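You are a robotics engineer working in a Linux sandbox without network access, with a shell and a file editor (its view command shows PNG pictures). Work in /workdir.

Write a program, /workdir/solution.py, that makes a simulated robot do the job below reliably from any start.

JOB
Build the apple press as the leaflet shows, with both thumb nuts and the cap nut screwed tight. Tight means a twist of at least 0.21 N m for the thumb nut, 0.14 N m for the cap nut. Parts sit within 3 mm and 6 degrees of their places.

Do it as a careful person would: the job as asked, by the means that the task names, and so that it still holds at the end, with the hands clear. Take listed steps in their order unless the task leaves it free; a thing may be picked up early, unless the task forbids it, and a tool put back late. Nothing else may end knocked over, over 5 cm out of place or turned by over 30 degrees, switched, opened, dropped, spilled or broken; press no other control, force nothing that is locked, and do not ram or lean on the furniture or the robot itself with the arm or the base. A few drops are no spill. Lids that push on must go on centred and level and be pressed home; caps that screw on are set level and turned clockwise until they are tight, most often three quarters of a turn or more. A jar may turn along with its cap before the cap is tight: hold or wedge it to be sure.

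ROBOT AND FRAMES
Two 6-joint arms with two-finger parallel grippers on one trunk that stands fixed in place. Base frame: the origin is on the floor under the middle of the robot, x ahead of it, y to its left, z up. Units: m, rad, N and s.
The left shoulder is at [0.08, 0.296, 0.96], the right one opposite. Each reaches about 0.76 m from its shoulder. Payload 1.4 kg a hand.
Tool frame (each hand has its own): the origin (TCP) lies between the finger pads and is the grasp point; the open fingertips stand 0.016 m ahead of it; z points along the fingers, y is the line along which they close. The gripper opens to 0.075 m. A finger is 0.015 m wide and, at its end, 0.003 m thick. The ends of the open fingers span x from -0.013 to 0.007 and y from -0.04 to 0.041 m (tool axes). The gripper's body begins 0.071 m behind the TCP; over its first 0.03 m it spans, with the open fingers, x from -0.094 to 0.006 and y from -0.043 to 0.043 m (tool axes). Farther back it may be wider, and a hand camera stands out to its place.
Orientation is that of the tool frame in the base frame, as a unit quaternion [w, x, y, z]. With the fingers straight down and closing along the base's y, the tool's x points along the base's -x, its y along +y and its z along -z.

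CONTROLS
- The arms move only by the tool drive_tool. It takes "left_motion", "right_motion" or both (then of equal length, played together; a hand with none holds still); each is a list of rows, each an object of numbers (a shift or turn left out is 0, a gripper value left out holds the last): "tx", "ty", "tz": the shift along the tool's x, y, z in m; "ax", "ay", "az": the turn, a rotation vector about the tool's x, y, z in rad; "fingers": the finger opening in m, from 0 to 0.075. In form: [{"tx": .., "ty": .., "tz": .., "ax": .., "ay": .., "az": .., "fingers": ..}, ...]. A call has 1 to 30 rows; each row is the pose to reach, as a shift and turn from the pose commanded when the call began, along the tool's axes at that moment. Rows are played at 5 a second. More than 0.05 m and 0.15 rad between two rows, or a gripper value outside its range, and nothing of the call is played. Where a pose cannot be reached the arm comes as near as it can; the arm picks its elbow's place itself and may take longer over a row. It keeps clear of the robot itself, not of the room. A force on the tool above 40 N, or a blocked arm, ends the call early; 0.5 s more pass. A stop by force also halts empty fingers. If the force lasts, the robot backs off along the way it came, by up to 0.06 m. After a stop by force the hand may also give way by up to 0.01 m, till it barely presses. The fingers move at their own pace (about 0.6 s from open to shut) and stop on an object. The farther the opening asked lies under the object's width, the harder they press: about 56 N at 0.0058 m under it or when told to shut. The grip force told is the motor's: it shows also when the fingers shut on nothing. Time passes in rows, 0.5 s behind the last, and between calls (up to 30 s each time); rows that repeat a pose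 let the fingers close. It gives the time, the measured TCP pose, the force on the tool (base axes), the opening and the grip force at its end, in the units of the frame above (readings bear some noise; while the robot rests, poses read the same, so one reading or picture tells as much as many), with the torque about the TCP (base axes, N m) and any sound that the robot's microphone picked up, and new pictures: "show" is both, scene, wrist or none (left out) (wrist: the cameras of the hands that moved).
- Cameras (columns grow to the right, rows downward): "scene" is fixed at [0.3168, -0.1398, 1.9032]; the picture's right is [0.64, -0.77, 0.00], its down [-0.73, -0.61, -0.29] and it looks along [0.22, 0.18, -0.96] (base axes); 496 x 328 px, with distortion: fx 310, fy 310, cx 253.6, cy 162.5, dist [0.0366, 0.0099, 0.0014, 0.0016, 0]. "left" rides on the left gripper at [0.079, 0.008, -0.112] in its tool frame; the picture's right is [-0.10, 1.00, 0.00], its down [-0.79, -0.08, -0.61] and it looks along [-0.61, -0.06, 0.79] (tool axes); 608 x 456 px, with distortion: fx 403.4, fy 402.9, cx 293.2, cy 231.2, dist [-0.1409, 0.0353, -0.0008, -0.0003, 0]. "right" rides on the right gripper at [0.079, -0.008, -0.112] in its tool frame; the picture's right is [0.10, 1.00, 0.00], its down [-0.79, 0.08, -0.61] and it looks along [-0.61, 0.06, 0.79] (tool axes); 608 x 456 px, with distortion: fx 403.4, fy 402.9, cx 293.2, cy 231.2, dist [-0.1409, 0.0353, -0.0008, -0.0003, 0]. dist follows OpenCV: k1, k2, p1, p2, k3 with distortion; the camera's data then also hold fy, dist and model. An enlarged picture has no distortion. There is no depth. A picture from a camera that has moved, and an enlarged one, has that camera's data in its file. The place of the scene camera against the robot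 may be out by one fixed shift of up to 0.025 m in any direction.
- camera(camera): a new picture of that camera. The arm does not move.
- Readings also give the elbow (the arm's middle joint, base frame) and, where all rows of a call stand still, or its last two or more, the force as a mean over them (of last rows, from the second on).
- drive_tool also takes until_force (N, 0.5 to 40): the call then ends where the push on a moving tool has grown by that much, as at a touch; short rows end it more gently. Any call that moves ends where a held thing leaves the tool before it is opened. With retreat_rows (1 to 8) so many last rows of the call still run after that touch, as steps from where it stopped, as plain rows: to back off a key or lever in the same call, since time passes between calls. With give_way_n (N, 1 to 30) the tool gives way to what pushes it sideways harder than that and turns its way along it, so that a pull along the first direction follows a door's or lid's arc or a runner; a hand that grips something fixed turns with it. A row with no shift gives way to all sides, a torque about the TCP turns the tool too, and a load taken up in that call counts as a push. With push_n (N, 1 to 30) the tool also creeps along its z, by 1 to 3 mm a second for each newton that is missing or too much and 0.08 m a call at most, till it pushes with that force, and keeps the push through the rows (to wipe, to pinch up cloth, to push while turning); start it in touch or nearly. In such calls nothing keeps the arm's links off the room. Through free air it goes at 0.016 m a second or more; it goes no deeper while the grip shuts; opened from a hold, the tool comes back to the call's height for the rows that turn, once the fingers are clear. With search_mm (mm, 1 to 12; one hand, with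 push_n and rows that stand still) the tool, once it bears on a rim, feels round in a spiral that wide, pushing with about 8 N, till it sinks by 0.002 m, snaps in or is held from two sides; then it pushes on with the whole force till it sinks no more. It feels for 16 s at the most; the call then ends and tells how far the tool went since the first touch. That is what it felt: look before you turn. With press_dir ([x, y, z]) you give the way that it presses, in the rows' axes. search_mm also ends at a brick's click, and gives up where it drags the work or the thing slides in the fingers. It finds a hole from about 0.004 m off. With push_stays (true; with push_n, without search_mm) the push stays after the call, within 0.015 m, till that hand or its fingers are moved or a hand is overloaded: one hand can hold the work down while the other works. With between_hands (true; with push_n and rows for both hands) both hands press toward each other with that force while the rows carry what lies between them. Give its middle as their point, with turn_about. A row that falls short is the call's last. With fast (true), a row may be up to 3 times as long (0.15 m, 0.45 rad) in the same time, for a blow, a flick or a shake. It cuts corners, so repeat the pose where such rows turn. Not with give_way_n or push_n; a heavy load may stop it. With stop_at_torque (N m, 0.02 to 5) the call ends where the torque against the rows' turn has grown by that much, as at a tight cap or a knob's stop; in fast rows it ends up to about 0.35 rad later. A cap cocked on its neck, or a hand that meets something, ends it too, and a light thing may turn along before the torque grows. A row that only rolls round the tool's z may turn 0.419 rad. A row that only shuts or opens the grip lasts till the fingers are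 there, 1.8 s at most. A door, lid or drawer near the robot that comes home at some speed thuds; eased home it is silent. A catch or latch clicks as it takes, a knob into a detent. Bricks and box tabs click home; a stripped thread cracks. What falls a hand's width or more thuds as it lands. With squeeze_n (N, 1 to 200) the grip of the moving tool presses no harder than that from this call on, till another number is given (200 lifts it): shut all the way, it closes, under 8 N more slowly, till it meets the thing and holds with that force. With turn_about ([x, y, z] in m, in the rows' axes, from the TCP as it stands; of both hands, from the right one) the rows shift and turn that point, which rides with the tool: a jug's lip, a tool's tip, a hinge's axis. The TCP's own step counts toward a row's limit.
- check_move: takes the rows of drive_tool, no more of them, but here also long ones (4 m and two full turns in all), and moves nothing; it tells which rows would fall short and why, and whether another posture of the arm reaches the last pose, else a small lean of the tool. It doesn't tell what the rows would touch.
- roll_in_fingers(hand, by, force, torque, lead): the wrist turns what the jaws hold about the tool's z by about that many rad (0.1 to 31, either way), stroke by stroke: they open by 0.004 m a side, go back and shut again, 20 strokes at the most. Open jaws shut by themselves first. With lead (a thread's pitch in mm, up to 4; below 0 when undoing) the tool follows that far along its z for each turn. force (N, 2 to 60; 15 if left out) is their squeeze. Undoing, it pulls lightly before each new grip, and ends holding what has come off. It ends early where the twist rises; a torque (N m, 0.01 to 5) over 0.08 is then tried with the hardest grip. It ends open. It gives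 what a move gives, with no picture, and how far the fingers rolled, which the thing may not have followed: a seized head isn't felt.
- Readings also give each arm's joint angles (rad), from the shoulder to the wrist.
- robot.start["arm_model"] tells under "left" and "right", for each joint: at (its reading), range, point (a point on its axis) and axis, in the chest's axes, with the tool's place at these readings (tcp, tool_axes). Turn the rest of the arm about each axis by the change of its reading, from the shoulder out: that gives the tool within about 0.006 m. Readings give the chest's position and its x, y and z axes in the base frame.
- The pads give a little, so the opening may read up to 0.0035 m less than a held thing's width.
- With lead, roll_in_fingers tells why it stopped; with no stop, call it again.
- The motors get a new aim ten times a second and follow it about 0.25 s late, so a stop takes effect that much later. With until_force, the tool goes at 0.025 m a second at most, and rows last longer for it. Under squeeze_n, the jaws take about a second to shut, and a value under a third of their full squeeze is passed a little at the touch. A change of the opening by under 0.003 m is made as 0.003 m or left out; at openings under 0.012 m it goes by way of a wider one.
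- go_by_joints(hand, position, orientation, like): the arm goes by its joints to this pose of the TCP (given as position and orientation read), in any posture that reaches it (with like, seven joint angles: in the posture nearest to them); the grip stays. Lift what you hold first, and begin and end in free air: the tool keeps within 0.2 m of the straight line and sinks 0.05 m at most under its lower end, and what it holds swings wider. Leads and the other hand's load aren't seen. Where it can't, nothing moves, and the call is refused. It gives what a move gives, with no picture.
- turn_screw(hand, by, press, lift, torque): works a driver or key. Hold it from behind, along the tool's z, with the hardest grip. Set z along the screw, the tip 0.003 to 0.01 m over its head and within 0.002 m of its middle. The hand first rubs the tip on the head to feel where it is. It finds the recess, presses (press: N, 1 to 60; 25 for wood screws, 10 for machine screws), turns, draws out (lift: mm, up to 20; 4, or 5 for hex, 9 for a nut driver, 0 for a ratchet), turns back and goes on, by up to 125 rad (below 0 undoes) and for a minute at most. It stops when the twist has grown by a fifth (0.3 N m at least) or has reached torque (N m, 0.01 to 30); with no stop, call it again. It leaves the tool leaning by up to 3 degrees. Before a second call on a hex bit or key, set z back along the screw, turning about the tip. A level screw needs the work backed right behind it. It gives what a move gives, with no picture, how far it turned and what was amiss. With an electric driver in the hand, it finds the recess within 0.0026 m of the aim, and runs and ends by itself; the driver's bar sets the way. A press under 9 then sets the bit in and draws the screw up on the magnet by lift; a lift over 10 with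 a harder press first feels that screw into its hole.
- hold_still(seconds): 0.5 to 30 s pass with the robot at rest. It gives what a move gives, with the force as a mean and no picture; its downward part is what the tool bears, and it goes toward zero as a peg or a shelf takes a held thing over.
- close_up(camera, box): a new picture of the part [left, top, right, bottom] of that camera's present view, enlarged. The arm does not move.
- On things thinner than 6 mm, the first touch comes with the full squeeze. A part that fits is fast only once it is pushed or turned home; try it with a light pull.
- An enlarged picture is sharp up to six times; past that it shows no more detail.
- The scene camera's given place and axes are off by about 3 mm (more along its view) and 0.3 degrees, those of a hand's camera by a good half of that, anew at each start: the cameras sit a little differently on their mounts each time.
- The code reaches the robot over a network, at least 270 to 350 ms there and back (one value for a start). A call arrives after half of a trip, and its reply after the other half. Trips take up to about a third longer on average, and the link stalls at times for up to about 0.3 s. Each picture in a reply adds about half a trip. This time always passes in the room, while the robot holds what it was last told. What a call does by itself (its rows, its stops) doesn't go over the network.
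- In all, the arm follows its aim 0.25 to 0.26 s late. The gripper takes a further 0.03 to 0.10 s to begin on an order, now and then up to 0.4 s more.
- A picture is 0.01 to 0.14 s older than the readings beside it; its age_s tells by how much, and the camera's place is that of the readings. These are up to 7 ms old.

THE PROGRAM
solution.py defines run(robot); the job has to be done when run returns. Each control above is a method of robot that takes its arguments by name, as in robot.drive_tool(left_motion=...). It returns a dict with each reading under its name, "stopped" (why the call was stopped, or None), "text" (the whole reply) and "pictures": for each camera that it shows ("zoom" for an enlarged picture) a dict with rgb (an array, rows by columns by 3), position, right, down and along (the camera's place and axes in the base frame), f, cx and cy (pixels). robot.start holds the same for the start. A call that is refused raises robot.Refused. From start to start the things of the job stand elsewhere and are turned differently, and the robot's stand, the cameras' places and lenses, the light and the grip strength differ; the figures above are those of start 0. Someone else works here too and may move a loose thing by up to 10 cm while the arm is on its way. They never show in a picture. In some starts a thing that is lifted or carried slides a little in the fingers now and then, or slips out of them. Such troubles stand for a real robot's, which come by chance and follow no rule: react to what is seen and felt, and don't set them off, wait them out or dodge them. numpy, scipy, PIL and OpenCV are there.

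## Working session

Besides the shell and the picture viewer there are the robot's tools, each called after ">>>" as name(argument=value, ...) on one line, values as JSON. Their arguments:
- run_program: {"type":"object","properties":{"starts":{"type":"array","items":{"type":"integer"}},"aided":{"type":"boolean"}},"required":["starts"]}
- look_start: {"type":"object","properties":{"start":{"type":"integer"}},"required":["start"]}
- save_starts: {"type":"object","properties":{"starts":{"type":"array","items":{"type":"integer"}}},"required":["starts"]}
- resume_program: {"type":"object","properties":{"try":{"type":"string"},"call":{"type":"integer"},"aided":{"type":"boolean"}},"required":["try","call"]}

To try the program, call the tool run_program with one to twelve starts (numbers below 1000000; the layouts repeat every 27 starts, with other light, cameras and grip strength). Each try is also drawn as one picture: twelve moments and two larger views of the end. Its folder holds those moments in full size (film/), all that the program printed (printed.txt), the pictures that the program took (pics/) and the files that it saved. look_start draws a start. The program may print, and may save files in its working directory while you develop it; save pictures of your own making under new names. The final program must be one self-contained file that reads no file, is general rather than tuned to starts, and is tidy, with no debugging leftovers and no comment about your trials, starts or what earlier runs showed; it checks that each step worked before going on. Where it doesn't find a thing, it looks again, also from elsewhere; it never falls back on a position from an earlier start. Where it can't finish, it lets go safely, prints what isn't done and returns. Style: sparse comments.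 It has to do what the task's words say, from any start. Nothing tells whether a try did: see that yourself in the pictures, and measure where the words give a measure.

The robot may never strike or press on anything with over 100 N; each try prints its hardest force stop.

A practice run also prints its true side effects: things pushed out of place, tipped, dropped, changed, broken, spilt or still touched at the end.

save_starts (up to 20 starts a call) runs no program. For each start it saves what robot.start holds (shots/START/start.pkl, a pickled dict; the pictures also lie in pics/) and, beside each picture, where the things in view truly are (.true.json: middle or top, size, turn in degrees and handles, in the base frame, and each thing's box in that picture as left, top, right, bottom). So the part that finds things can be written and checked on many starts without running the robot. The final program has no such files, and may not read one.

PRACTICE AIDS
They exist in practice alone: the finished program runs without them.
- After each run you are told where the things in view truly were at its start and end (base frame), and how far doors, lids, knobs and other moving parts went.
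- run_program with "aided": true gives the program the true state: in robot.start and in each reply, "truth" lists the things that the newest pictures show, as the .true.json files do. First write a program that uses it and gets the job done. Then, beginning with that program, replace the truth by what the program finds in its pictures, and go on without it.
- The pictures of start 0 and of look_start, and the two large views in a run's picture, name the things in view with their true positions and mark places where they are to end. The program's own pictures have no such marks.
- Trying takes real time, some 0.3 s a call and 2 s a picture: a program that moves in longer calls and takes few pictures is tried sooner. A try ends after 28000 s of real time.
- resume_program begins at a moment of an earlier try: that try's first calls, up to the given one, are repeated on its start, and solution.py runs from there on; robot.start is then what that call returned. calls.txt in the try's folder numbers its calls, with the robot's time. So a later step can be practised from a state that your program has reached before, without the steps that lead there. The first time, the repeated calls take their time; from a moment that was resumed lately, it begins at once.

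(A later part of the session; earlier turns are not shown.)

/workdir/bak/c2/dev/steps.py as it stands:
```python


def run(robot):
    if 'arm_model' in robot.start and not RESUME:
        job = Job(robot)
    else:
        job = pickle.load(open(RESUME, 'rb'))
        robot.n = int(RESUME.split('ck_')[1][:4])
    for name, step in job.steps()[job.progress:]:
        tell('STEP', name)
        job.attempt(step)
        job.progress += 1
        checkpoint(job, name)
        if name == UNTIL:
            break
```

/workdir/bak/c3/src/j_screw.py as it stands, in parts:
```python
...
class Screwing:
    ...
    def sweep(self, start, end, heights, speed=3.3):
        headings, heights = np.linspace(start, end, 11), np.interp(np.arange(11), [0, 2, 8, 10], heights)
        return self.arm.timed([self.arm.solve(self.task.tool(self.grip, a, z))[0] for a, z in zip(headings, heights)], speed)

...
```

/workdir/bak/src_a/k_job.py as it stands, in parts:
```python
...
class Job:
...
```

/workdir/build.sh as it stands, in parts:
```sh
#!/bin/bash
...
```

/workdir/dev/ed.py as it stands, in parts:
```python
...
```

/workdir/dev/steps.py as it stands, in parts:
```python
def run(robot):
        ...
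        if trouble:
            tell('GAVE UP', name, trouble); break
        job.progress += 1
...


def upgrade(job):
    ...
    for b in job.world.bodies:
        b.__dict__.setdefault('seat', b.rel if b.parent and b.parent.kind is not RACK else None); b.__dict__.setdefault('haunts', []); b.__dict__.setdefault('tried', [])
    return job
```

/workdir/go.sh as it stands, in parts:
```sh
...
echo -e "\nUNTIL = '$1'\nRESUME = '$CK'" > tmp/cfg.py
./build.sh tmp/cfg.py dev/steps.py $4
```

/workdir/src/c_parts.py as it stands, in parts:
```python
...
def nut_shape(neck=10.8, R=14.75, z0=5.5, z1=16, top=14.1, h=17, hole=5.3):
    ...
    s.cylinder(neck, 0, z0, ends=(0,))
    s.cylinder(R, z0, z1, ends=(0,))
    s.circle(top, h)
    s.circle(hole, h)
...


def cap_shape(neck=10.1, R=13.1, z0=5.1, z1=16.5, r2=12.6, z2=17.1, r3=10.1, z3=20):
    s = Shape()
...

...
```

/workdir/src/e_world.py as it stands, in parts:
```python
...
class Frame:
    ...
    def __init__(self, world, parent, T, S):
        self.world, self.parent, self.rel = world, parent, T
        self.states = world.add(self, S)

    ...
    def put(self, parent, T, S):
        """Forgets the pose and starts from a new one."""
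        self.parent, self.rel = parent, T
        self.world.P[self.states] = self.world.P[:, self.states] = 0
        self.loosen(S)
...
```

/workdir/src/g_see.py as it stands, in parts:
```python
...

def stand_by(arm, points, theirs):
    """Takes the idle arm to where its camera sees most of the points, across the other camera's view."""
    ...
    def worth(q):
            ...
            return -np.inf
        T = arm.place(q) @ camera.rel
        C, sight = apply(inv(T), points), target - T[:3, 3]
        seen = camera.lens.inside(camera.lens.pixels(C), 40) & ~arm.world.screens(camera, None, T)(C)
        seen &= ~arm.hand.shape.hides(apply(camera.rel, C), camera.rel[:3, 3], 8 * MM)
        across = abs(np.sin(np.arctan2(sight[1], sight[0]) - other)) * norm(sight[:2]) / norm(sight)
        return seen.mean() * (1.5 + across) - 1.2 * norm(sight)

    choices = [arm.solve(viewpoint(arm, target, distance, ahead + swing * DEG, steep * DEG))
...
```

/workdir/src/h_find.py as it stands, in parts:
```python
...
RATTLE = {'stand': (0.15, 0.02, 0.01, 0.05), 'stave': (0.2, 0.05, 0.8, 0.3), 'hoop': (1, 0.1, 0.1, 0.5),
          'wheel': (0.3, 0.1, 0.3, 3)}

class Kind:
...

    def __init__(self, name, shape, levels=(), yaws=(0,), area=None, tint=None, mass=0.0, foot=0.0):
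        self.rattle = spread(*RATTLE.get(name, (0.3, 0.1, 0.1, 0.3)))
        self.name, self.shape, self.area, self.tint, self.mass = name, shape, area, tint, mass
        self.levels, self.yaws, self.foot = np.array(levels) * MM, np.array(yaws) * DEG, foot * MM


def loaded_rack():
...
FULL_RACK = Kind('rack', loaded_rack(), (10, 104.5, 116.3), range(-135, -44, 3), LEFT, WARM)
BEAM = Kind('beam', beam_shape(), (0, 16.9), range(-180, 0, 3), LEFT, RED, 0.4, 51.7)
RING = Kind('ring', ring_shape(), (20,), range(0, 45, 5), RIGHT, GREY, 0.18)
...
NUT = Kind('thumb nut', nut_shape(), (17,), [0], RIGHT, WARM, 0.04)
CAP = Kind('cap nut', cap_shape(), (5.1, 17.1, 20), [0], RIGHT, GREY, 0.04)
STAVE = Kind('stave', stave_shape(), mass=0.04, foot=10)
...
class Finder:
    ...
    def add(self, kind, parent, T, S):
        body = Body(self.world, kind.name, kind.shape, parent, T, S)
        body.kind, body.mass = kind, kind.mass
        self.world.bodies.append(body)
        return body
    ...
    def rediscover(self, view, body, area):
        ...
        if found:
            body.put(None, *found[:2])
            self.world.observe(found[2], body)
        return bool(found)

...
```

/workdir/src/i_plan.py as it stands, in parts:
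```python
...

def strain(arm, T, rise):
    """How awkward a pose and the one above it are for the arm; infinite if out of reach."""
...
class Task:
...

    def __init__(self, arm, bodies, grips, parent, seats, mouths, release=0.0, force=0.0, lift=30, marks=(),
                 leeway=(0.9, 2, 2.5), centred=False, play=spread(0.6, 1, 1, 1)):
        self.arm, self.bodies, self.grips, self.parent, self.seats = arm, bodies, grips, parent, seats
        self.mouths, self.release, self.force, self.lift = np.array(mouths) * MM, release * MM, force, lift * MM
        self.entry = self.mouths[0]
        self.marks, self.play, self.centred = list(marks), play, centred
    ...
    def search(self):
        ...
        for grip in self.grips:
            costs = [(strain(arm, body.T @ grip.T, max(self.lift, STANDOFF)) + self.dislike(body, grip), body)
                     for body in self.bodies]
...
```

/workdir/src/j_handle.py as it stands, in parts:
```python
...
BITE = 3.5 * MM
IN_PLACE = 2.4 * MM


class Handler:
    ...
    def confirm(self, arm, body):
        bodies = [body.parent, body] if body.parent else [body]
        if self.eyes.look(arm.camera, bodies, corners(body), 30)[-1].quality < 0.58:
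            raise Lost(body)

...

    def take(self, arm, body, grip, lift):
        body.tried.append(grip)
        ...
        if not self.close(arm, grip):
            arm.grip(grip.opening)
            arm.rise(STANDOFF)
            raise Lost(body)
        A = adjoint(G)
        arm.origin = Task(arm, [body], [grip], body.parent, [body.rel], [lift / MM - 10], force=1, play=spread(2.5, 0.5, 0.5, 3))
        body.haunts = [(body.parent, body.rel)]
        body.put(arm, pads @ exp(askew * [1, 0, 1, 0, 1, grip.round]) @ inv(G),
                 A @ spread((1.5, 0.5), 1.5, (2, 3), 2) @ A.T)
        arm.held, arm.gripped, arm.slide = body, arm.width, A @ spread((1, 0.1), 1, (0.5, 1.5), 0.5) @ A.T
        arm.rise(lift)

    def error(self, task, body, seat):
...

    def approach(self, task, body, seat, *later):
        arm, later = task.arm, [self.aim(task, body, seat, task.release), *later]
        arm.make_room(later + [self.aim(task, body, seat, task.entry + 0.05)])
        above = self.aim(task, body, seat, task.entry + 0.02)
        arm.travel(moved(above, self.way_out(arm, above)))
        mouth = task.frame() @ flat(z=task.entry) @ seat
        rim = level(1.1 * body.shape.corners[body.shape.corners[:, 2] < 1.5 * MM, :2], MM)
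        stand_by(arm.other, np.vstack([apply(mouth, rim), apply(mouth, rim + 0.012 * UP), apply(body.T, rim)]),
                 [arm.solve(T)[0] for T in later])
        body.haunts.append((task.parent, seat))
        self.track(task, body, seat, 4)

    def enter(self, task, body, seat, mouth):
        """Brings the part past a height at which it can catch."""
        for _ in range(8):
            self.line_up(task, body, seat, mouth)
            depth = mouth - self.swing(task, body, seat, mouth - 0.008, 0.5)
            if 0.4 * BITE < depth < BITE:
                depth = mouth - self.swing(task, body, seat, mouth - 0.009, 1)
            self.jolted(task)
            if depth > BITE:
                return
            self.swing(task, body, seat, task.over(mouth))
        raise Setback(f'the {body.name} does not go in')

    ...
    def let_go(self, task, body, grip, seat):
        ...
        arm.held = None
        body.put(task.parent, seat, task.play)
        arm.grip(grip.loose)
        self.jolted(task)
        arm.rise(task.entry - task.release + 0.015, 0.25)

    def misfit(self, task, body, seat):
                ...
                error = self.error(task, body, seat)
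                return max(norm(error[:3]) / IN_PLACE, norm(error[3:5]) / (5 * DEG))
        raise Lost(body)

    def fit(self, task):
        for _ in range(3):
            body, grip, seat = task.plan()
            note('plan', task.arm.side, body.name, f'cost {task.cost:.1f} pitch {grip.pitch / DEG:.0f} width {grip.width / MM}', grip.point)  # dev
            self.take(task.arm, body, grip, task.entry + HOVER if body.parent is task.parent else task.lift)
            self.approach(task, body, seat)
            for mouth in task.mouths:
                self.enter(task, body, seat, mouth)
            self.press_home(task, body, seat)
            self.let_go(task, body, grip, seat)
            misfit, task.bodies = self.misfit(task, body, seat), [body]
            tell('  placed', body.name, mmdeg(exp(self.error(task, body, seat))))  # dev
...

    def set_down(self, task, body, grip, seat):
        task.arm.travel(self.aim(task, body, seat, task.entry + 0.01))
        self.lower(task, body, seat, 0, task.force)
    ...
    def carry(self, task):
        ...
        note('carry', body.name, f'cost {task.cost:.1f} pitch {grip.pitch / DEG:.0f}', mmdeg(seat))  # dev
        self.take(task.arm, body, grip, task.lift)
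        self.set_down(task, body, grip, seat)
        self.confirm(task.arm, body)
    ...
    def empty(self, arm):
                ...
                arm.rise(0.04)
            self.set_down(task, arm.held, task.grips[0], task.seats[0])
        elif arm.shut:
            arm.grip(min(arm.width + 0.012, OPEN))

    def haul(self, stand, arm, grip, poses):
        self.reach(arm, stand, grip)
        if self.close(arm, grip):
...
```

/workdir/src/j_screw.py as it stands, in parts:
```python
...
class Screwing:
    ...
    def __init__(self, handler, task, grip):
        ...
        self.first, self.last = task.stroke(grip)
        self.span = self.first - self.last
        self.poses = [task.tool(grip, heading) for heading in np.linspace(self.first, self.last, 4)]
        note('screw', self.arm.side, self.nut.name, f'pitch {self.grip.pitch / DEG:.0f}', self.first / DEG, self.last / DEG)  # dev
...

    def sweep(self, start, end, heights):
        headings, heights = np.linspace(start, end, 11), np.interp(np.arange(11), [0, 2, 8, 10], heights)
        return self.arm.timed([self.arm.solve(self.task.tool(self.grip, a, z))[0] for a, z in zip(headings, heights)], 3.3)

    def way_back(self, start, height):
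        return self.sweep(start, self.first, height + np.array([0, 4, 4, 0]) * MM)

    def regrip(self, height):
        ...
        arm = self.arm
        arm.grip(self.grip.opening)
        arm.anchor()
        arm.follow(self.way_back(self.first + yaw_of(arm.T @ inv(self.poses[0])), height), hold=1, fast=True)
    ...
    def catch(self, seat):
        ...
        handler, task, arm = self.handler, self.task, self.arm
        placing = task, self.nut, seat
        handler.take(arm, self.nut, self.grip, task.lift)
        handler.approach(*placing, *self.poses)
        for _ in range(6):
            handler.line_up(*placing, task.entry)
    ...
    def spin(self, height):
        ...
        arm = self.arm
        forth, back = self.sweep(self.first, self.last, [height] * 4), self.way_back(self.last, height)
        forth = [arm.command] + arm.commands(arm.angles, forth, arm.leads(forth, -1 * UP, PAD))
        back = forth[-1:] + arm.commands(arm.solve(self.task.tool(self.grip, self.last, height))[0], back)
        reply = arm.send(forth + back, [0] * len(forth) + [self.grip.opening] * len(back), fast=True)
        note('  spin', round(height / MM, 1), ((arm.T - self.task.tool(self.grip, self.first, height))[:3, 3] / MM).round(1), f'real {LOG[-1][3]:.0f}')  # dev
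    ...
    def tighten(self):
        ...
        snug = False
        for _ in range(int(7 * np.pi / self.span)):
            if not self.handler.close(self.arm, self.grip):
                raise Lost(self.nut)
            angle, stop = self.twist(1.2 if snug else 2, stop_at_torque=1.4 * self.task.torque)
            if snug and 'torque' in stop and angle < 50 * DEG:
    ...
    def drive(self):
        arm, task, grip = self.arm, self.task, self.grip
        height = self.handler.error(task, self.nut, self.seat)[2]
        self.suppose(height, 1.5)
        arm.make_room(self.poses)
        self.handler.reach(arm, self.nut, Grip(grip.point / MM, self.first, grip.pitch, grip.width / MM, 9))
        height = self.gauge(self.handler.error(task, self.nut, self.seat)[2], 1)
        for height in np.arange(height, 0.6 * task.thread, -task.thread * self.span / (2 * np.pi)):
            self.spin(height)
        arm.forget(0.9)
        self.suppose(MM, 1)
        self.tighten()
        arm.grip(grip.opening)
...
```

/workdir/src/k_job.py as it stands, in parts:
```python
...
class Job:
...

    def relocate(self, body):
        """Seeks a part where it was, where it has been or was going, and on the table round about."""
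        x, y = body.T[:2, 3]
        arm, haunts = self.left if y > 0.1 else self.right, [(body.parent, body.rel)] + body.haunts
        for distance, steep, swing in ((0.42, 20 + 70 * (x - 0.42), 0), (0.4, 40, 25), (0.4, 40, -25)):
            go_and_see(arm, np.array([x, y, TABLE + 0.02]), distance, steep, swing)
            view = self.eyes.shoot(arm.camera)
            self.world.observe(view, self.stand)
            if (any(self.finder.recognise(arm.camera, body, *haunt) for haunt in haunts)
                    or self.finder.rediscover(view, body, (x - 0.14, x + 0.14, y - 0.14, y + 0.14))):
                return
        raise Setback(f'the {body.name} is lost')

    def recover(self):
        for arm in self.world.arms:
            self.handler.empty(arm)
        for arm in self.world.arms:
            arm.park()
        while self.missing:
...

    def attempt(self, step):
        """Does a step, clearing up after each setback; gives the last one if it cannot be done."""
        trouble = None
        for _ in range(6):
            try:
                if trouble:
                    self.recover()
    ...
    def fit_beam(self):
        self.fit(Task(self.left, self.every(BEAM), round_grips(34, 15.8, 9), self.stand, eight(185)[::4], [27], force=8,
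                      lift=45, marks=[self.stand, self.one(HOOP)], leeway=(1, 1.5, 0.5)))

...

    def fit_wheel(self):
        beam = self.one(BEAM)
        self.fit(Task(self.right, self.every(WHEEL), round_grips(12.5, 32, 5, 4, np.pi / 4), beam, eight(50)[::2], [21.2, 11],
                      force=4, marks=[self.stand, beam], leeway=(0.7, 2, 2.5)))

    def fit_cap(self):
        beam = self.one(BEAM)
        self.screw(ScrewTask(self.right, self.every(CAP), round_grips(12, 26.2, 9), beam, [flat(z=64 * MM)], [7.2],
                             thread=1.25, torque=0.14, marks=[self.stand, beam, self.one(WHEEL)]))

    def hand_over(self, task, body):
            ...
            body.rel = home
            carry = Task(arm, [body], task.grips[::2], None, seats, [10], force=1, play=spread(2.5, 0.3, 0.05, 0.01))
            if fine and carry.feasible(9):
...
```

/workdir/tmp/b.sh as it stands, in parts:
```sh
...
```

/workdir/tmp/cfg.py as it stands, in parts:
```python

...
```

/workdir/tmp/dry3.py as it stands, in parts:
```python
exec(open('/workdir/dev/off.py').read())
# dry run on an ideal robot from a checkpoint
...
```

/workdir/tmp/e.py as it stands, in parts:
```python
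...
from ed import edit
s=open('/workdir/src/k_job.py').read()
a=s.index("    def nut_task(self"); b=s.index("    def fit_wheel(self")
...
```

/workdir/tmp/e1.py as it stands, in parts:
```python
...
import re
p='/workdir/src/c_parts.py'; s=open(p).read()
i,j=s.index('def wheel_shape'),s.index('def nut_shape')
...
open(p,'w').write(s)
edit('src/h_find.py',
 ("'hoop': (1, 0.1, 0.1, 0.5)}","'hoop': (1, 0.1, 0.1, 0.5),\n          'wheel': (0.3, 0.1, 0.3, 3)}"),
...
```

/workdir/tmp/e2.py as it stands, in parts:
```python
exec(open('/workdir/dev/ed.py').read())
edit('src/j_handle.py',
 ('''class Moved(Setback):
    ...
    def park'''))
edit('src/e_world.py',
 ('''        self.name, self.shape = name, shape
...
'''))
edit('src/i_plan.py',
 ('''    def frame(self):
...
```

```bash
cd /workdir && python - <<'EOF'
import sys,re; sys.path.insert(0,'dev')
from ed import edit
edit('src/c_parts.py',
("def cap_shape(neck=10.1, R=13.1, z0=5.1, z1=16.5, r2=12.6, z2=17.1, r3=10.1, z3=20):","def cap_shape(neck=10, R=13.45, z0=6.1, z1=16.2, r2=12.5, z2=17.2, r3=10, z3=20.2):"),
("""    s.cylinder(R, z0, z1, ends=(0,))
    s.circle(r2, z2)""","""    s.cylinder(R, z0, z1)
    s.circle(r2, z2)"""))
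edit('src/h_find.py',("(5.1, 17.1, 20)","(6.1, 16.2, 20.2)"))
EOF
./go.sh clear; grep -h "closed" runs/034_start*/notes.txt | awk '{print $6, $4}' | sort | awk '{a[$1]=a[$1]" "$2} END{for(k in a) print k":", substr(a[k],1,60), "...", substr(a[k],length(a[k])-20)}'; tmp/b.sh 034_start43 186 240 | cut -c1-130 | grep -v "nudge\|trim"
```

```text
29.5:  28.3 28.3 28.3 28.3 28.3 28.4 28.4 28.4 28.4 28.4 28.4 28.4 ... 0 29.1 29.1 29.1 29.1
32.0:  30.7 30.7 30.7 ...  30.7 30.7 30.7
2.8:  2.2 2.4 2.6 ...  2.2 2.4 2.6
34.8:  33.9 34.1 34.2 34.2 34.2 34.3 34.3 34.5 ... 2 34.2 34.3 34.3 34.5
15.8:  15.0 15.1 15.1 ...  15.0 15.1 15.1
14.0:  12.9 12.9 12.9 12.9 12.9 12.9 13.0 13.0 13.0 13.0 13.0 13.0 ... 1 13.2 13.2 13.3 13.3
26.2:  25.5 25.9 25.9 25.9 26.2 26.2 ... 9 25.9 25.9 26.2 26.2
26.3:  25.8 25.9 25.9 ...  25.8 25.9 25.9
20.8:  20.2 20.3 20.3 20.5 ...  20.2 20.3 20.3 20.5
27.0:  26.9 26.9 26.9 26.9 27.0 ... 9 26.9 26.9 26.9 27.0
[189] 390s see left f515 stave: n=276 q=0.36 s=3.5 BAD [2.4 -0.0 0.4 -0.0 -1.1 -0.2]
[189] 390s error [-3.4 4.4 32.4 1.4 1.2 -2.4]
[196] 404s swung to 11.8 0.5 [-0.2 0.5 19.4 0.3 -0.2 -0.3]
[197] 406s swung to 31.8 0.0 [-1.9 4.2 33.5 1.6 0.4 -0.4]
[201] 409s see left f515 stave: n=250 q=0.32 s=1.7 BAD [1.3 -0.0 0.2 -0.0 -0.7 0.0]
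[201] 409s error [-3.4 6.3 33.5 1.4 0.8 -2.4]
[205] 414s see left f516 stave: n=247 q=0.33 s=1.7 BAD [0.9 0.0 0.1 -0.0 -0.5 -0.3]
[205] 414s error [-1.1 3.1 30.2 0.9 -0.5 -1.5]
[206] 417s swung to 11.8 0.5 [-0.3 1.1 20.6 0.0 -0.8 -1.5]
[207] 419s swung to 31.8 0.0 [-1.5 4.0 32.3 1.2 -0.3 -1.5]
[211] 422s see left f514 stave: n=240 q=0.35 s=3.5 BAD [-0.1 0.0 -0.2 0.0 -0.7 -0.3]
[211] 422s error [-1.5 3.3 31.6 1.0 0.7 -2.3]
[213] 427s swung to 11.8 0.5 [0.1 1.2 20.4 0.2 -0.4 -0.1]
[214] 429s swung to 31.8 0.0 [-0.8 3.3 29.3 1.1 -0.0 -0.1]
[218] 432s see left f513 stave: n=240 q=0.36 s=1.2 BAD [0.6 0.0 0.2 -0.0 -0.4 0.1]
[218] 432s error [-1.0 1.1 30.4 0.6 0.7 -2.3]
[221] 438s swung to 11.8 0.5 [-1.1 0.8 19.8 -0.1 -0.2 -0.1]
[222] 440s swung to 31.8 0.0 [-2.2 3.3 29.8 1.0 0.2 -0.1]
[222] 440s SETBACK the stave does not go in fit
[225] 450s lowered to 0.0 1 [-0.8 0.6 14.3 0.4 0.1 0.1] [-0.9 -1.4 13.5]
[230] 462s plan left stave cost 3.7 pitch 32 width 14.0 [0. 0. 0.087]
[235] 472s reach miss [ 0.5 -0.4 2. ] [0.1 -0.3 -0.3]
[236] 473s closed 13.3 of 14.0 58.1
[239] 488s stand by -0.72 [(1.67) (1.53) (1.48) (0.49)]
```

```bash
cd /workdir; python - <<'EOF'
import pickle,re,numpy as np
for run in ('034_start34','034_start47'):
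    d='runs/'+run; L,M=pickle.load(open(d+'/log.pkl','rb'))
    st=[(int(m[1]),m[2]) for m in re.finditer(r'\[(\d+)\] \d+s STEP (\w+)',open(d+'/notes.txt').read())]+[(len(L)-1,'end')]
    T=np.array([l[2].get('time_s',np.nan) for l in L])
    print(run,' '.join(f"{n}:{b-a}c/{T[b]-T[a]:.0f}s/{sum(l[3] for l in L[a+1:b+1]):.0f}r" for (a,n),(b,_) in zip(st,st[1:])))
    if '34' in run[-2:]:
        a=[a for a,n in st if n=='stave6'][0]; b=[a for a,n in st if n=='stave7'][0]
        print([(l[0][:2],len(l[1].get('left_motion',l[1].get('right_motion',[]))),round(T[a+1+i]-T[a+i],1),round(l[3],1)) for i,l in enumerate(L[a+1:b+1])])
        a=[a for a,n in st if n=='cap'][0]; b=[a for a,n in st if n=='clear'][0]
        print(str([(l[0][:2],len(l[1].get('left_motion',l[1].get('right_motion',[]))),round(T[a+1+i]-T[a+i],1),round(l[3])) for i,l in enumerate(L[a+1:b+1])]).replace('np.float64','').replace("'",''))
EOF
```

```text
034_start34 look:32c/nans/113r stand:13c/nans/49r ring:32c/nans/125r stave1:22c/nans/101r stave2:27c/nans/101r stave3:26c/nans/105r stave4:37c/nans/140r stave5:23c/nans/89r stave6:28c/nans/115r stave7:24c/nans/108r stave8:21c/nans/99r hoop:42c/nans/176r plate:24c/nans/105r beam:29c/nans/130r nut1:82c/nans/703r nut2:76c/nans/632r wheel:41c/nans/168r cap:65c/nans/557r clear:3c/nans/15r
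[('dr', 17, np.float64(nan), 8.2), ('cl', 0, np.float64(nan), 2.2), ('dr', 6, np.float64(nan), 3.3), ('cl', 0, np.float64(nan), 1.9), ('dr', 8, np.float64(nan), 3.0), ('dr', 1, np.float64(1.3), 2.1), ('dr', 7, np.float64(2.4), 3.4), ('go', 0, np.float64(nan), 0), ('dr', 12, np.float64(nan), 4.9), ('dr', 22, np.float64(9.5), 16.6), ('go', 0, np.float64(1.3), 2.9), ('dr', 14, np.float64(4.0), 8.8), ('cl', 0, np.float64(nan), 2.4), ('cl', 0, np.float64(nan), 2.8), ('dr', 7, np.float64(nan), 6.6), ('dr', 1, np.float64(1.1), 2.3), ('cl', 0, np.float64(nan), 2.4), ('cl', 0, np.float64(nan), 3.0), ('dr', 5, np.float64(nan), 5.0), ('cl', 0, np.float64(nan), 2.5), ('cl', 0, np.float64(nan), 2.7), ('dr', 5, np.float64(nan), 6.0), ('dr', 8, np.float64(2.5), 7.9), ('dr', 2, np.float64(1.3), 3.4), ('dr', 1, np.float64(1.3), 3.2), ('dr', 8, np.float64(2.6), 3.2), ('cl', 0, np.float64(nan), 2.4), ('cl', 0, np.float64(nan), 2.1)]
[(dr, 21, (nan), 11), (cl, 0, (nan), 2), (dr, 9, (nan), 4), (dr, 1, (1.8), 3), (dr, 7, (2.3), 4), (dr, 19, (5.2), 11), (dr, 23, (5.8), 10), (dr, 16, (4.6), 10), (cl, 0, (nan), 2), (cl, 0, (nan), 3), (dr, 8, (nan), 6), (dr, 1, (1.2), 3), (cl, 0, (nan), 2), (cl, 0, (nan), 3), (dr, 5, (nan), 5), (dr, 5, (2.0), 5), (dr, 12, (3.4), 14), (dr, 5, (1.9), 8), (dr, 1, (1.1), 4), (dr, 1, (1.2), 4), (dr, 9, (2.7), 3), (dr, 22, (6.1), 8), (cl, 0, (nan), 2), (dr, 12, (nan), 6), (cl, 0, (nan), 2), (cl, 0, (nan), 3), (dr, 18, (nan), 18), (dr, 18, (5.0), 16), (dr, 18, (5.0), 18), (dr, 18, (5.0), 16), (dr, 18, (5.0), 16), (dr, 18, (5.1), 17), (dr, 18, (5.0), 17), (dr, 18, (4.9), 16), (dr, 18, (5.0), 17), (dr, 18, (4.9), 15), (dr, 18, (5.0), 16), (dr, 18, (5.0), 16), (dr, 18, (4.9), 14), (dr, 18, (5.0), 13), (dr, 18, (5.1), 14), (dr, 18, (5.0), 16), (dr, 18, (5.0), 18), (dr, 18,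 (5.0), 16), (dr, 1, (1.4), 3), (dr, 12, (4.9), 16), (dr, 1, (1.8), 5), (dr, 9, (2.9), 6), (dr, 1, (1.3), 3), (dr, 12, (5.4), 22), (dr, 1, (1.7), 6), (dr, 9, (2.7), 7), (dr, 1, (1.4), 4), (dr, 12, (3.1), 16), (dr, 1, (1.4), 4), (go, 0, (1.1), 1), (dr, 7, (2.4), 6), (dr, 1, (1.8), 5), (dr, 18, (1.8), 9), (dr, 1, (1.4), 5), (go, 0, (1.1), 2), (dr, 7, (2.4), 3), (dr, 2, (1.4), 2), (cl, 0, (nan), 3), (cl, 0, (nan), 3)]
034_start47 look:34c/nans/116r stand:21c/nans/76r ring:24c/nans/92r stave1:24c/nans/95r stave2:27c/nans/114r stave3:25c/nans/102r stave4:23c/nans/88r stave5:29c/nans/113r stave6:29c/nans/107r stave7:22c/nans/99r stave8:24c/nans/90r hoop:38c/nans/157r plate:26c/nans/103r beam:33c/nans/138r nut1:72c/nans/684r nut2:83c/nans/759r wheel:31c/nans/126r cap:33c/nans/130r
```

```bash
cd /workdir && python - <<'EOF'
import sys,re; sys.path.insert(0,'dev')
from ed import edit
edit('src/e_world.py',
("        self.world, self.parent, self.rel = world, parent, T\n","        self.world, self.parent, self.rel, self.nominal = world, parent, T, T\n"),
("""        self.parent, self.rel = parent, T
        self.world.P[self.states] =""","""        self.parent, self.rel, self.nominal = parent, T, T
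        self.world.P[self.states] ="""))
edit('src/h_find.py',
('''    def __init__(self, name, shape, levels=(), yaws=(0,), area=None, tint=None, mass=0.0, foot=0.0):''',
 '''    def __init__(self, name, shape, levels=(), yaws=(0,), area=None, tint=None, mass=0.0, foot=0.0, sunk=16.3):'''),
("np.array(yaws) * DEG, foot * MM\n","np.array(yaws) * DEG, foot * MM\n        self.sunk = sunk * MM\n"),
("LEFT, RED, 0.4, 51.7)","LEFT, RED, 0.4, 51.7, 31)"),
("        body.kind, body.mass = kind, kind.mass\n","        body.kind, body.mass, body.mouths = kind, kind.mass, [kind.sunk]\n"),
("""            body.put(None, *found[:2])
""","""            body.put(None, *found[:2])
            body.mouths = [body.kind.sunk]
"""),
("'wheel': (0.3, 0.1, 0.3, 3)}","'wheel': (0.3, 0.1, 0.3, 4)}"))
edit('src/g_see.py',
("def stand_by(arm, points, theirs):","def stand_by(arm, points, theirs, elsewhere=False):"),
("""        T = arm.place(q) @ camera.rel
""","""        T = arm.place(q) @ camera.rel
        stale = elsewhere and norm((T - camera.T)[:3, 3]) < 0.1
"""),
("- 1.2 * norm(sight)\n","- 1.2 * norm(sight) - stale\n"))
edit('src/i_plan.py',
("release=0.0, force=0.0, lift=30, marks=(),","release=0.0, force=0.0, marks=(),"),
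("        self.mouths, self.release, self.force, self.lift = np.array(mouths) * MM, release * MM, force, lift * MM\n",
 "        self.mouths, self.release, self.force = np.array(mouths) * MM, release * MM, force\n"),
("max(self.lift, STANDOFF))","max(lift(body), STANDOFF))"),
('''def strain(arm, T, rise):''','''def lift(body):
    return body.mouths[0] + 0.014


def strain(arm, T, rise):'''))
edit('src/j_handle.py',
("IN_PLACE = 2.4 * MM\n","IN_PLACE = 2.4 * MM\nAIMS = [pose()] * 3 + [flat(x, y) for x, y in ngon(1.4 * MM, 4)[[0, 2, 1, 3]]] + [pose()] * 2\n"),
("        if self.eyes.look(arm.camera, bodies, corners(body), 30)[-1].quality < 0.58:\n",
 "        if not self.eyes.look(arm.camera, bodies, corners(body), 30)[-1].good:\n"),
("    def take(self, arm, body, grip, lift):","    def take(self, arm, body, grip):"),
("""        arm.origin = Task(arm, [body], [grip], body.parent, [body.rel], [lift / MM - 10], force=1, play=spread(2.5, 0.5, 0.5, 3))
        body.haunts = [(body.parent, body.rel)]
""","""        arm.origin = Task(arm, [body], [grip], body.parent, [body.nominal], np.array(body.mouths) / MM, force=2,
                          marks=[body.parent], play=spread(2, 0.5, 0.7, 2))
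        body.haunts = [(body.parent, body.nominal)]
"""),
("""                 A @ spread((1.5, 0.5), 1.5, (2, 3), 2) @ A.T)
        arm.held, arm.gripped, arm.slide = body, arm.width, A @ spread((1, 0.1), 1, (0.5, 1.5), 0.5) @ A.T
        arm.rise(lift)
""","""                 A @ spread((1.5, 0.35), 1.5, (0.8, 2), 0.5 + 1.5 * grip.round) @ A.T)
        arm.slide = A @ spread((1, 0.03), 1, (0.1, 1.5), 0.05 + 0.5 * grip.round) @ A.T
        arm.held, arm.gripped = body, arm.width
        arm.rise(lift(body))
"""),
("""    def approach(self, task, body, seat, *later):
        arm, later = task.arm, [self.aim(task, body, seat, task.release), *later]
        arm.make_room(later + [self.aim(task, body, seat, task.entry + 0.05)])
        above = self.aim(task, body, seat, task.entry + 0.02)
        arm.travel(moved(above, self.way_out(arm, above)))
        mouth = task.frame() @ flat(z=task.entry) @ seat
        rim = level(1.1 * body.shape.corners[body.shape.corners[:, 2] < 1.5 * MM, :2], MM)
        stand_by(arm.other, np.vstack([apply(mouth, rim), apply(mouth, rim + 0.012 * UP), apply(body.T, rim)]),
                 [arm.solve(T)[0] for T in later])
        body.haunts.append((task.parent, seat))
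        self.track(task, body, seat, 4)
""",'''    def approach(self, task, body, seat, *later):
        arm = task.arm
        arm.make_room([*later] + [self.aim(task, body, seat, height) for height in (task.release, task.entry + 0.05)])
        above = self.aim(task, body, seat, task.entry + 0.02)
        arm.travel(moved(above, self.way_out(arm, above)))
        body.haunts.append((task.parent, seat))
        self.take_stock(task, body, seat, later)

    def take_stock(self, task, body, seat, later=(), elsewhere=False):
        """Brings the idle hand's camera to the seat and measures everything afresh."""
        arm, mouth = task.arm, task.frame() @ flat(z=task.entry) @ seat
        rim = level(1.1 * body.shape.corners[body.shape.corners[:, 2] < 1.5 * MM, :2], MM)
        stand_by(arm.other, np.vstack([apply(mouth, rim), apply(mouth, rim + 0.012 * UP), apply(body.T, rim)]),
                 [arm.solve(T)[0] for T in (self.aim(task, body, seat, task.release), *later)], elsewhere)
        self.jolted(task)
        self.track(task, body, seat, 4)
'''),
("""        for _ in range(8):
            self.line_up(task, body, seat, mouth)
            depth = mouth - self.swing(task, body, seat, mouth - 0.008, 0.5)
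            if 0.4 * BITE < depth < BITE:
                depth = mouth - self.swing(task, body, seat, mouth - 0.009, 1)
            self.jolted(task)
            if depth > BITE:
                return
            self.swing(task, body, seat, task.over(mouth))
""","""        for k, aim in enumerate(AIMS):
            if k in (2, 7):
                self.take_stock(task, body, seat, elsewhere=True)
            placing = task, body, seat @ aim
            self.line_up(*placing, mouth)
            depth = mouth - self.swing(*placing, mouth - 0.008, 0.5)
            if 0.4 * BITE < depth < BITE:
                depth = mouth - self.swing(*placing, mouth - 0.009, 1)
            self.jolted(task)
            if depth > BITE:
                return
            self.swing(*placing, task.over(mouth))
"""),
("""        body.put(task.parent, seat, task.play)
        arm.grip(grip.loose)
""","""        body.put(task.parent, seat, task.play)
        body.mouths = task.mouths
        arm.grip(grip.loose)
"""),
("norm(error[3:5]) / (5 * DEG))","norm(error[3:]) / (4.5 * DEG))"),
("""    def fit(self, task):
""","""    def install(self, task, body, grip, seat):
        self.approach(task, body, seat)
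        for mouth in task.mouths:
            self.enter(task, body, seat, mouth)
        self.press_home(task, body, seat)
        self.let_go(task, body, grip, seat)

    def fit(self, task):
"""),
("""            self.take(task.arm, body, grip, task.entry + HOVER if body.parent is task.parent else task.lift)
            self.approach(task, body, seat)
            for mouth in task.mouths:
                self.enter(task, body, seat, mouth)
            self.press_home(task, body, seat)
            self.let_go(task, body, grip, seat)
""","""            self.take(task.arm, body, grip)
            self.install(task, body, grip, seat)
"""),
("""    def set_down(self, task, body, grip, seat):
""",'''    def straighten(self, task):
        """Turns a seated part back into line without lifting it."""
        arm, (body, grip, seat) = task.arm, task.plan()
        self.reach(arm, body, grip)
        if self.close(arm, grip):
            arm.glide(task.frame() @ seat @ inv(body.T) @ arm.T, 0.2)
            arm.relax()
            body.put(task.parent, seat, task.play)
        arm.grip(grip.opening)
        arm.rise(STANDOFF)

    def set_down(self, task, body, grip, seat):
'''),
("        self.take(task.arm, body, grip, task.lift)\n","        self.take(task.arm, body, grip)\n"),
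("""            self.set_down(task, arm.held, task.grips[0], task.seats[0])
""","""            (self.install if task.parent else self.set_down)(task, arm.held, task.grips[0], task.seats[0])
"""),
("""    def haul(self, stand, arm, grip, poses):
""",'''    def lay_down(self, arm, spot):
        """Lets go of a part on the table, however it hangs in the hand."""
        body = arm.held
        drop = np.r_[spot - apply(body.T, body.shape.centre)[:2], TABLE - corners(body)[:, 2].min()]
        goal = moved(arm.T, drop)
        arm.travel(moved(goal, STANDOFF * UP))
        arm.push(arm.line(goal, 0.2), -2 * UP, PAD)
        arm.relax()
        body.attach(None)
        arm.held = None
        arm.grip(min(arm.width + 0.015, OPEN))
        arm.rise(STANDOFF)

    def haul(self, stand, arm, grip, poses):
'''))
edit('src/j_screw.py',
("        self.span = self.first - self.last\n","        self.span, self.wide = self.first - self.last, grip.width + 0.028\n"),
("    def sweep(self, start, end, heights):","    def sweep(self, start, end, heights, speed):"),
("zip(headings, heights)], 3.3)","zip(headings, heights)], speed)"),
("height + np.array([0, 4, 4, 0]) * MM)","height + np.array([0, 8, 8, 0]) * MM, 2.3)"),
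("""        arm.grip(self.grip.opening)
        arm.anchor()""","""        arm.grip(self.wide)
        arm.anchor()"""),
("self.grip, task.lift)","self.grip)"),
("""        for _ in range(6):
            handler.line_up(*placing, task.entry)
""","""        for aim in AIMS:
            placing = task, self.nut, seat @ aim
            handler.line_up(*placing, task.entry)
"""),
("""        placing = task, self.nut, seat
        handler.take(arm, self.nut, self.grip)
        handler.approach(*placing, *self.poses)
""","""        handler.take(arm, self.nut, self.grip)
        handler.approach(task, self.nut, seat, *self.poses)
"""),
("self.sweep(self.first, self.last, [height] * 4), self","self.sweep(self.first, self.last, [height] * 4, 3.3), self"),
("[self.grip.opening] * len(back)","[self.wide] * len(back)"),
("range(int(7 * np.pi / self.span))","range(int(10 * np.pi / self.span))"),
("stop_at_torque=1.4 * self.task.torque","stop_at_torque=self.task.torque + 0.14"),
("""        height = self.gauge(self.handler.error(task, self.nut, self.seat)[2], 1)
        for height in np.arange(height, 0.6 * task.thread, -task.thread * self.span / (2 * np.pi)):
            self.spin(height)
        arm.forget(0.9)
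        self.suppose(MM, 1)
""","""        height = self.handler.error(task, self.nut, self.seat)[2]
        for _ in range(3):
            height = self.gauge(height, 1.2)
            note('  height', round(height / MM, 2))  # dev
            if height < 1.2 * task.thread:
                break
            for height in np.arange(height, 0.5 * task.thread, -task.thread * self.span / (2 * np.pi)):
                self.spin(height)
            arm.forget(0.9)
"""),
("        arm.grip(grip.opening)\n        arm.rise(0.025)","        arm.grip(self.wide)\n        arm.rise(0.025)"))
s=open('src/k_job.py').read()
a=s.index('    def relocate('); b=s.index('    def recover(')
s=s[:a]+'''    def relocate(self, body):
        """Seeks a part where it was, where it has been or was going, and on the table round about."""
        for swing, (parent, T) in product((0, 25, -25), [(body.parent, body.rel)] + body.haunts):
            x, y, z = apply(parent.T @ T, body.shape.centre) if parent else (*T[:2, 3], TABLE + 0.02)
            arm = self.left if y > 0.1 else self.right
            try:
                arm.other.park()
                go_and_see(arm, np.array([x, y, z]), 0.4, 40 if parent or swing else 20 + 70 * (x - 0.42), swing)
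            except Setback:
                continue
            view = self.eyes.shoot(arm.camera)
            self.world.observe(view, self.stand)
            if (self.finder.recognise(arm.camera, body, parent, T)
                    or self.finder.rediscover(view, body, (x - 0.14, x + 0.14, y - 0.14, y + 0.14))):
                return
        raise Setback(f'the {body.name} is lost')

'''+s[b:]
open('src/k_job.py','w').write(s)
edit('src/k_job.py',
("""[27], force=8,
                      lift=45, marks=""","""[27], force=8,
                      marks="""),
('''    def fit_wheel(self):
        beam = self.one(BEAM)
        self.fit(Task(self.right, self.every(WHEEL), round_grips(12.5, 32, 5, 4, np.pi / 4), beam, eight(50)[::2], [21.2, 11],
                      force=4, marks=[self.stand, beam], leeway=(0.7, 2, 2.5)))

    def fit_cap(self):
        beam = self.one(BEAM)
        self.screw(ScrewTask(self.right, self.every(CAP), round_grips(12, 26.2, 9), beam, [flat(z=64 * MM)], [7.2],
                             thread=1.25, torque=0.14, marks=[self.stand, beam, self.one(WHEEL)]))
''','''    def wheel_task(self, seats):
        beam = self.one(BEAM)
        return Task(self.right, self.every(WHEEL), round_grips(12.5, 32, 5, 4, np.pi / 4), beam, seats, [21.2, 11],
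                    force=4, marks=[self.stand, beam], leeway=(0.7, 2, 2.5), play=spread(0.5, 0.7, 0.7, 4))

    def fit_wheel(self):
        self.fit(self.wheel_task(eight(50)[::2]))

    def fit_cap(self):
        """The wheel has play on its square, and is set straight again if the work on the cap has turned it."""
        beam, wheel = self.one(BEAM), self.one(WHEEL)
        for _ in range(3):
            self.screw(ScrewTask(self.right, self.every(CAP), round_grips(12, 26.5, 9), beam, [flat(z=64 * MM)], [7.2],
                                 thread=1.25, torque=0.14, marks=[self.stand, beam, wheel]))
            task = self.wheel_task([wheel.seat])
            misfit = self.handler.misfit(task, wheel, wheel.seat)
            tell('  wheel', mmdeg(inv(wheel.seat) @ wheel.rel))  # dev
            if misfit < 1:
                return
            self.handler.straighten(self.staffed(task))
'''),
("seats, [10], force=1","seats, [16], force=1"),
('''    def attempt(self, step):''','''    def abandon(self):
        """Gets the hands empty and clear after the job has failed."""
        for arm in self.world.arms:
            for spot in [None] + (self.free_spots(arm.held) if arm.held else []):
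                try:
                    self.handler.lay_down(arm, spot) if spot else self.handler.empty(arm)
                    arm.park()
                    break
                except (Setback, self.robot.Refused):
                    if not arm.held:
                        break

    def attempt(self, step):'''))
EOF
cat > src/l_run.py <<'EOF'


def run(robot):
    job = Job(robot)
    steps = job.steps()
    for k, (name, step) in enumerate(steps):
        trouble = job.attempt(step)
        if trouble:
            job.abandon()
            print(f'Stopped because {trouble}. Not done:', ', '.join(name for name, _ in steps[k:]))
            return
    print('The apple press is built.')
EOF
python - <<'EOF'
import sys; sys.path.insert(0,'/workdir/dev')
from ed import edit
edit('dev/steps.py',("tell('GAVE UP', name, trouble); break","tell('GAVE UP', name, trouble); job.abandon(); break"),
("b.__dict__.setdefault('tried', [])","b.__dict__.setdefault('tried', []); b.__dict__.setdefault('nominal', b.rel); b.__dict__.setdefault('mouths', [b.kind.sunk])"))
EOF
cd /workdir; ./go.sh clear; cat tmp/dry3.py; ls runs/034_start34/*.pkl | tr '\n' ' ' | sed 's/runs.034_start34.//g'
```

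```text
exec(open('/workdir/dev/off.py').read())
# dry run on an ideal robot from a checkpoint
class Ideal:
    class Refused(Exception): pass
    start = {}
    def reply(self):
        r = {'stopped': None, 'text': '', 'time_s': 0}
        for a in self.job.world.arms:
            T = moved(a.linkage.forward(self.q[a.side])[0], a.linkage.foot)
            r.update({a.side + '_position': T[:3, 3], a.side + '_orientation': to_quaternion(T[:3, :3]), a.side + '_grip_width': self.w[a.side], a.side + '_grasp_force': 0, a.side + '_contact_force': [0, 0, 0], a.side + '_mean force': [0, 0, 0], a.side + '_wrist_torque': [0, 0, 0]})
        return r
    def drive_tool(self, **kw):
        for a in self.job.world.arms:
            rows = kw.get(a.side + '_motion')
            if rows:
                T0 = a.linkage.forward(a.command)[0]
                for row in rows:
                    c = a.linkage.inverse(T0 @ exp(np.array([row[k] for k in ('tx', 'ty', 'tz', 'ax', 'ay', 'az')])))[0]
                    q = self.q[a.side]; d = a.drag(q, 0); c = c - d * a.bias - a.load(q); d = d * a.friction
                    self.q[a.side] = np.clip(q, c - d, c + d)
                    if 'fingers' in row: self.w[a.side] = row['fingers'] or self.job.last_width
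        return self.reply()
    def go_by_joints(self, **kw): return self.reply()
    def hold_still(self, **kw): return self.reply()
    def camera(self, **kw): return {'text': ''}
def dry(ck):
    rb = Ideal(); _m.ROBOT = Recorder(rb); job = rb.job = pickle.load(open(glob.glob(ck)[0], 'rb'))
    upgrade(job)
    rb.q = {a.side: a.q.copy() for a in job.world.arms}; rb.w = {a.side: a.width for a in job.world.arms}
    Screwing.tighten = lambda self: None
    osw = Handler.swing
    Handler.swing = lambda self, task, *a: min(osw(self, task, *a), task.entry if isinstance(task, ScrewTask) else 9)
    class M: good = True; quality = 0.9; count = 100; surprise = 0; share = 1
    class V:
        def __init__(s, c): s.camera = c
    Eyes.shoot = lambda self, c, *a, **k: V(c)
    World.observe = lambda self, *a, **k: M
    oc = Handler.close
    def close(self, arm, grip, *a, **k): job.last_width = grip.width - MM; return oc(self, arm, grip, *a, **k)
    Handler.close = close
    return job
if sys.argv[1:]:
    job = dry(f'/workdir/runs/{sys.argv[1]}*/ck_*_{sys.argv[2]}.pkl')
    for name, step in job.steps()[job.progress:][:int(sys.argv[3])]:
        t = time.process_time(); note('STEP', name); step(); print('cpu', time.process_time() - t)
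ck_0032_look.pkl ck_0045_stand.pkl ck_0077_ring.pkl ck_0099_stave1.pkl ck_0126_stave2.pkl ck_0152_stave3.pkl ck_0189_stave4.pkl ck_0212_stave5.pkl ck_0240_stave6.pkl ck_0264_stave7.pkl ck_0285_stave8.pkl ck_0327_hoop.pkl ck_0351_plate.pkl ck_0380_beam.pkl ck_0462_nut1.pkl ck_0538_nut2.pkl ck_0579_wheel.pkl ck_0644_cap.pkl ck_0647_clear.pkl log.pkl seen.pkl 
```

```bash
cd /workdir && python - <<'EOF'
import sys,re; sys.path.insert(0,'dev')
s=open('src/j_handle.py').read()
a=s.index('    def fit(self, task):'); b=s.index('    def straighten(')
s=s[:a]+'''    def fit(self, task):
        """Sets a part in, and does it over while it sits badly and can be gripped again."""
        body = task.bodies[0]
        for tries_left in (3, 2, 1, 0):
            if body.parent is task.parent:
                misfit = self.misfit(task, body, body.nominal)
                tell('  placed', body.name, mmdeg(inv(body.nominal) @ body.rel))  # dev
                if misfit < 1 or not tries_left or not task.feasible():
                    break
            body, grip, seat = task.plan()
            note('plan', task.arm.side, body.name, f'cost {task.cost:.1f} pitch {grip.pitch / DEG:.0f} width {grip.width / MM}', grip.point)  # dev
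            task.bodies = [body]
            self.take(task.arm, body, grip)
            self.install(task, body, grip, seat)
        if misfit > 2:
            raise Setback(f'the {body.name} does not sit in its place')
        body.seat = body.nominal

'''+s[b:]
open('src/j_handle.py','w').write(s)
EOF
./go.sh clear; cd tmp/w1; python ../dry3.py 034_start34 stave7 12 2>&1 | grep -i "STEP\|cpu\|error:\|Trace\|File\|plan\|placed\|wheel" | cut -c1-120
```

```text
[0] 0s STEP stave8
[0] 0s plan left stave cost 5.6 pitch 25 width 14.0 [0.    0.    0.087]
[14] 0s   placed stave [0.0, 0.0, 0.0, 0.0, 0.0, 0.0]
[14] 0s   placed stave [0.0, 0.0, 0.0, 0.0, 0.0, 0.0]
cpu 4.331899783
[14] 0s STEP hoop
[14] 0s plan right hoop cost 1.8 pitch 40 width 2.8 [-0.044 -0.044  0.025]
[30] 0s   placed hoop [0.0, 0.0, 0.0, 0.0, 0.0, 0.0]
[30] 0s   placed hoop [0.0, 0.0, 0.0, 0.0, 0.0, 0.0]
cpu 4.6226558440000005
[30] 0s STEP plate
[30] 0s plan right plate cost 0.1 pitch 32 width 26.3 [0.    0.    0.062]
[46] 0s   placed plate [0.0, 0.0, 0.0, 0.0, 0.0, 0.0]
[46] 0s   placed plate [0.0, 0.0, 0.0, 0.0, 0.0, 0.0]
cpu 4.697124363
[46] 0s STEP beam
[46] 0s plan left beam cost 0.7 pitch 40 width 15.8 [0.    0.    0.034]
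[60] 0s   placed beam [0.0, 0.0, 0.0, 0.0, 0.0, 0.0]
[60] 0s   placed beam [0.0, 0.0, 0.0, 0.0, 0.0, 0.0]
cpu 2.3456708279999976
[60] 0s STEP nut1
cpu 6.773300191999997
[95] 0s STEP nut2
cpu 6.42272848
[128] 0s STEP wheel
[128] 0s plan right wheel cost 1.0 pitch 40 width 32.0 [0.    0.    0.013]
[145] 0s   placed wheel [0.0, 0.0, 0.0, 0.0, 0.0, 0.0]
[145] 0s   placed wheel [0.0, 0.0, 0.0, 0.0, 0.0, 0.0]
cpu 2.2980132550000008
[145] 0s STEP cap
[179] 0s   wheel [0.0, 0.0, 0.0, 0.0, 0.0, 0.0]
[179] 0s   wheel [0.0, 0.0, 0.0, 0.0, 0.0, 0.0]
cpu 6.098710075999996
[179] 0s STEP clear
cpu 0.7857155879999951
```

```bash
cd /workdir && cat > tmp/dr5.py <<'EOF'
import sys; sys.argv=sys.argv[:1]
exec(open('/workdir/tmp/dry3.py').read())
job=dry('/workdir/runs/034_start34/ck_*_cap.pkl'); wheel=job.one(WHEEL); print(mmdeg(inv(wheel.seat)@wheel.rel))
task=job.wheel_task([wheel.seat]); job.handler.straighten(job.staffed(task)); print(task.cost, task.choice[1].pitch/DEG)
job=dry('/workdir/runs/034_start34/ck_*_stave3.pkl')
for b in job.every(STAVE):
    if b.seat is None: b.nominal=b.rel
oe=Handler.enter; n=[0]
def enter(self,*a):
    n[0]+=1
    if n[0]==1: self.take_stock(*a[:3],elsewhere=True); raise Setback('test')
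    return oe(self,*a)
Handler.enter=enter
print(job.attempt(job.fit_stave))
s=[b for b in job.every(STAVE) if b.seat is None][0]; t=StaveTask(job.left,[s],stave_grips(),job.one(RING),[flat(-.057)],[19.8]); 
for b in job.every(STAVE):
    if b.seat is None and b is not s: job.world.bodies.remove(b)
_,g,_=t.plan(); job.handler.take(job.left,s,g); print(job.free_spots(s)[:3]); job.handler.lay_down(job.left,job.free_spots(s)[0]); print(mmdeg(s.T)); job.abandon()
EOF
cd tmp/w1; python ../dr5.py 2>&1 | grep -v "trim\|error \[" | cut -c1-150
```

```text
[0.2, -0.2, 0.2, -0.2, 0.0, 6.1]
[1] 0s   drive_tool: None 
[2] 0s   drive_tool: None 
[2] 0s reach miss [-0.  -0.   1.2] [0.0, -0.0, -0.0]
[3] 0s   drive_tool: None 
[3] 0s closed 31.0 of 32.0 0
[4] 0s   drive_tool: None 
[5] 0s   drive_tool: None 
[6] 0s   drive_tool: None 
[7] 0s   drive_tool: None 
1.706507105904991 47.5
[0] 0s plan left stave cost 2.5 pitch 32 width 14.0 [0.    0.    0.087]
[1] 0s   drive_tool: None 
[2] 0s   drive_tool: None 
[2] 0s reach miss [0.  0.1 1. ] [0.0, -0.0, -0.0]
[3] 0s   drive_tool: None 
[3] 0s closed 13.0 of 14.0 0
[4] 0s   drive_tool: None 
[5] 0s   drive_tool: None 
[5] 0s   stand by 0.19 [np.float64(1.53), np.float64(1.46), np.float64(1.46), np.float64(0.5)]
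[6] 0s   drive_tool: None 
[6] 0s   stand by 0.53 [np.float64(1.46), np.float64(0.53), np.float64(0.5), np.float64(0.47)]
[7] 0s   drive_tool: None 
[7] 0s SETBACK test install
[7] 0s SETBACK test install
[8] 0s   drive_tool: None 
[8] 0s   stand by -0.63 [np.float64(1.51), np.float64(1.25), np.float64(0.51), np.float64(0.01)]
[9] 0s   drive_tool: None 
[10] 0s   drive_tool: None 
[11] 0s   drive_tool: None 
[12] 0s   drive_tool: None 
[12] 0s   swung to 8.3 0.5 [-0.1, -4.3, 6.8, -1.2, 0.0, 0.0]
[13] 0s   drive_tool: None 
[13] 0s   lowered to 0.0 2 [-0.2, -9.4, -7.5, -1.7, 0.0, 0.0] [0, 0, 0]
[14] 0s   drive_tool: None 
[15] 0s   drive_tool: None 
[16] 0s   drive_tool: None 
[17] 0s   drive_tool: None 
[18] 0s   drive_tool: None 
[18] 0s plan left stave cost 4.0 pitch 32 width 14.0 [0.    0.    0.087]
[19] 0s   drive_tool: None 
[20] 0s   drive_tool: None 
[20] 0s reach miss [ 0. -0.  1.] [0.0, -0.0, -0.0]
[21] 0s   drive_tool: None 
[21] 0s closed 13.0 of 14.0 0
[22] 0s   drive_tool: None 
[23] 0s   drive_tool: None 
[23] 0s   stand by -0.73 [np.float64(1.53), np.float64(1.46), np.float64(1.46), np.float64(0.5)]
[24] 0s   drive_tool: None 
[25] 0s   drive_tool: None 
[26] 0s   drive_tool: None 
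[27] 0s   drive_tool: None 
[27] 0s   swung to 11.8 0.5 [1.0, -2.9, 9.7, -1.0, -0.4, 0.0]
[28] 0s   drive_tool: None 
[28] 0s   lowered to 0.0 6 [6.5, -18.5, -14.2, -3.3, -1.2, 0.0] [0, 0, 0]
[29] 0s   drive_tool: None 
[30] 0s   drive_tool: None 
[31] 0s   drive_tool: None 
[31] 0s   placed stave [0.0, 0.0, 0.0, 0.0, 0.0, 0.0]
[31] 0s   placed stave [0.0, 0.0, 0.0, 0.0, 0.0, 0.0]
None
Traceback (most recent call last):
  File "/workdir/tmp/w1/../dr5.py", line 18, in <module>
    _,g,_=t.plan(); job.handler.take(job.left,s,g); print(job.free_spots(s)[:3]); job.handler.lay_down(job.left,job.free_spots(s)[0]); print(mmdeg(s.T
          ~~~~~~^^
  File "/workdir/solution.py", line 1542, in plan
    raise Setback(f'no grip for the {self.bodies[0].name}')
sol.Setback: no grip for the stave
```

```bash
cd /workdir && sed -i 's/\[flat(-.057)\]/[P @ flat(.05715) for P in eight(0)]/' tmp/dr5.py && cd tmp/w1 && python ../dr5.py 2>&1 | grep -v "trim\|error \[\|drive_tool" | cut -c1-150 | tail -5; cd /workdir; ./go.sh stave4
```

```text
Traceback (most recent call last):
  File "/workdir/tmp/w1/../dr5.py", line 18, in <module>
    _,g,_=t.plan(); job.handler.take(job.left,s,g); print(job.free_spots(s)[:3]); job.handler.lay_down(job.left,job.free_spots(s)[0]); print(mmdeg(s.T
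                                                                                                                ~~~~~~~~~~~~~~~~~^^^
IndexError: list index out of range
```

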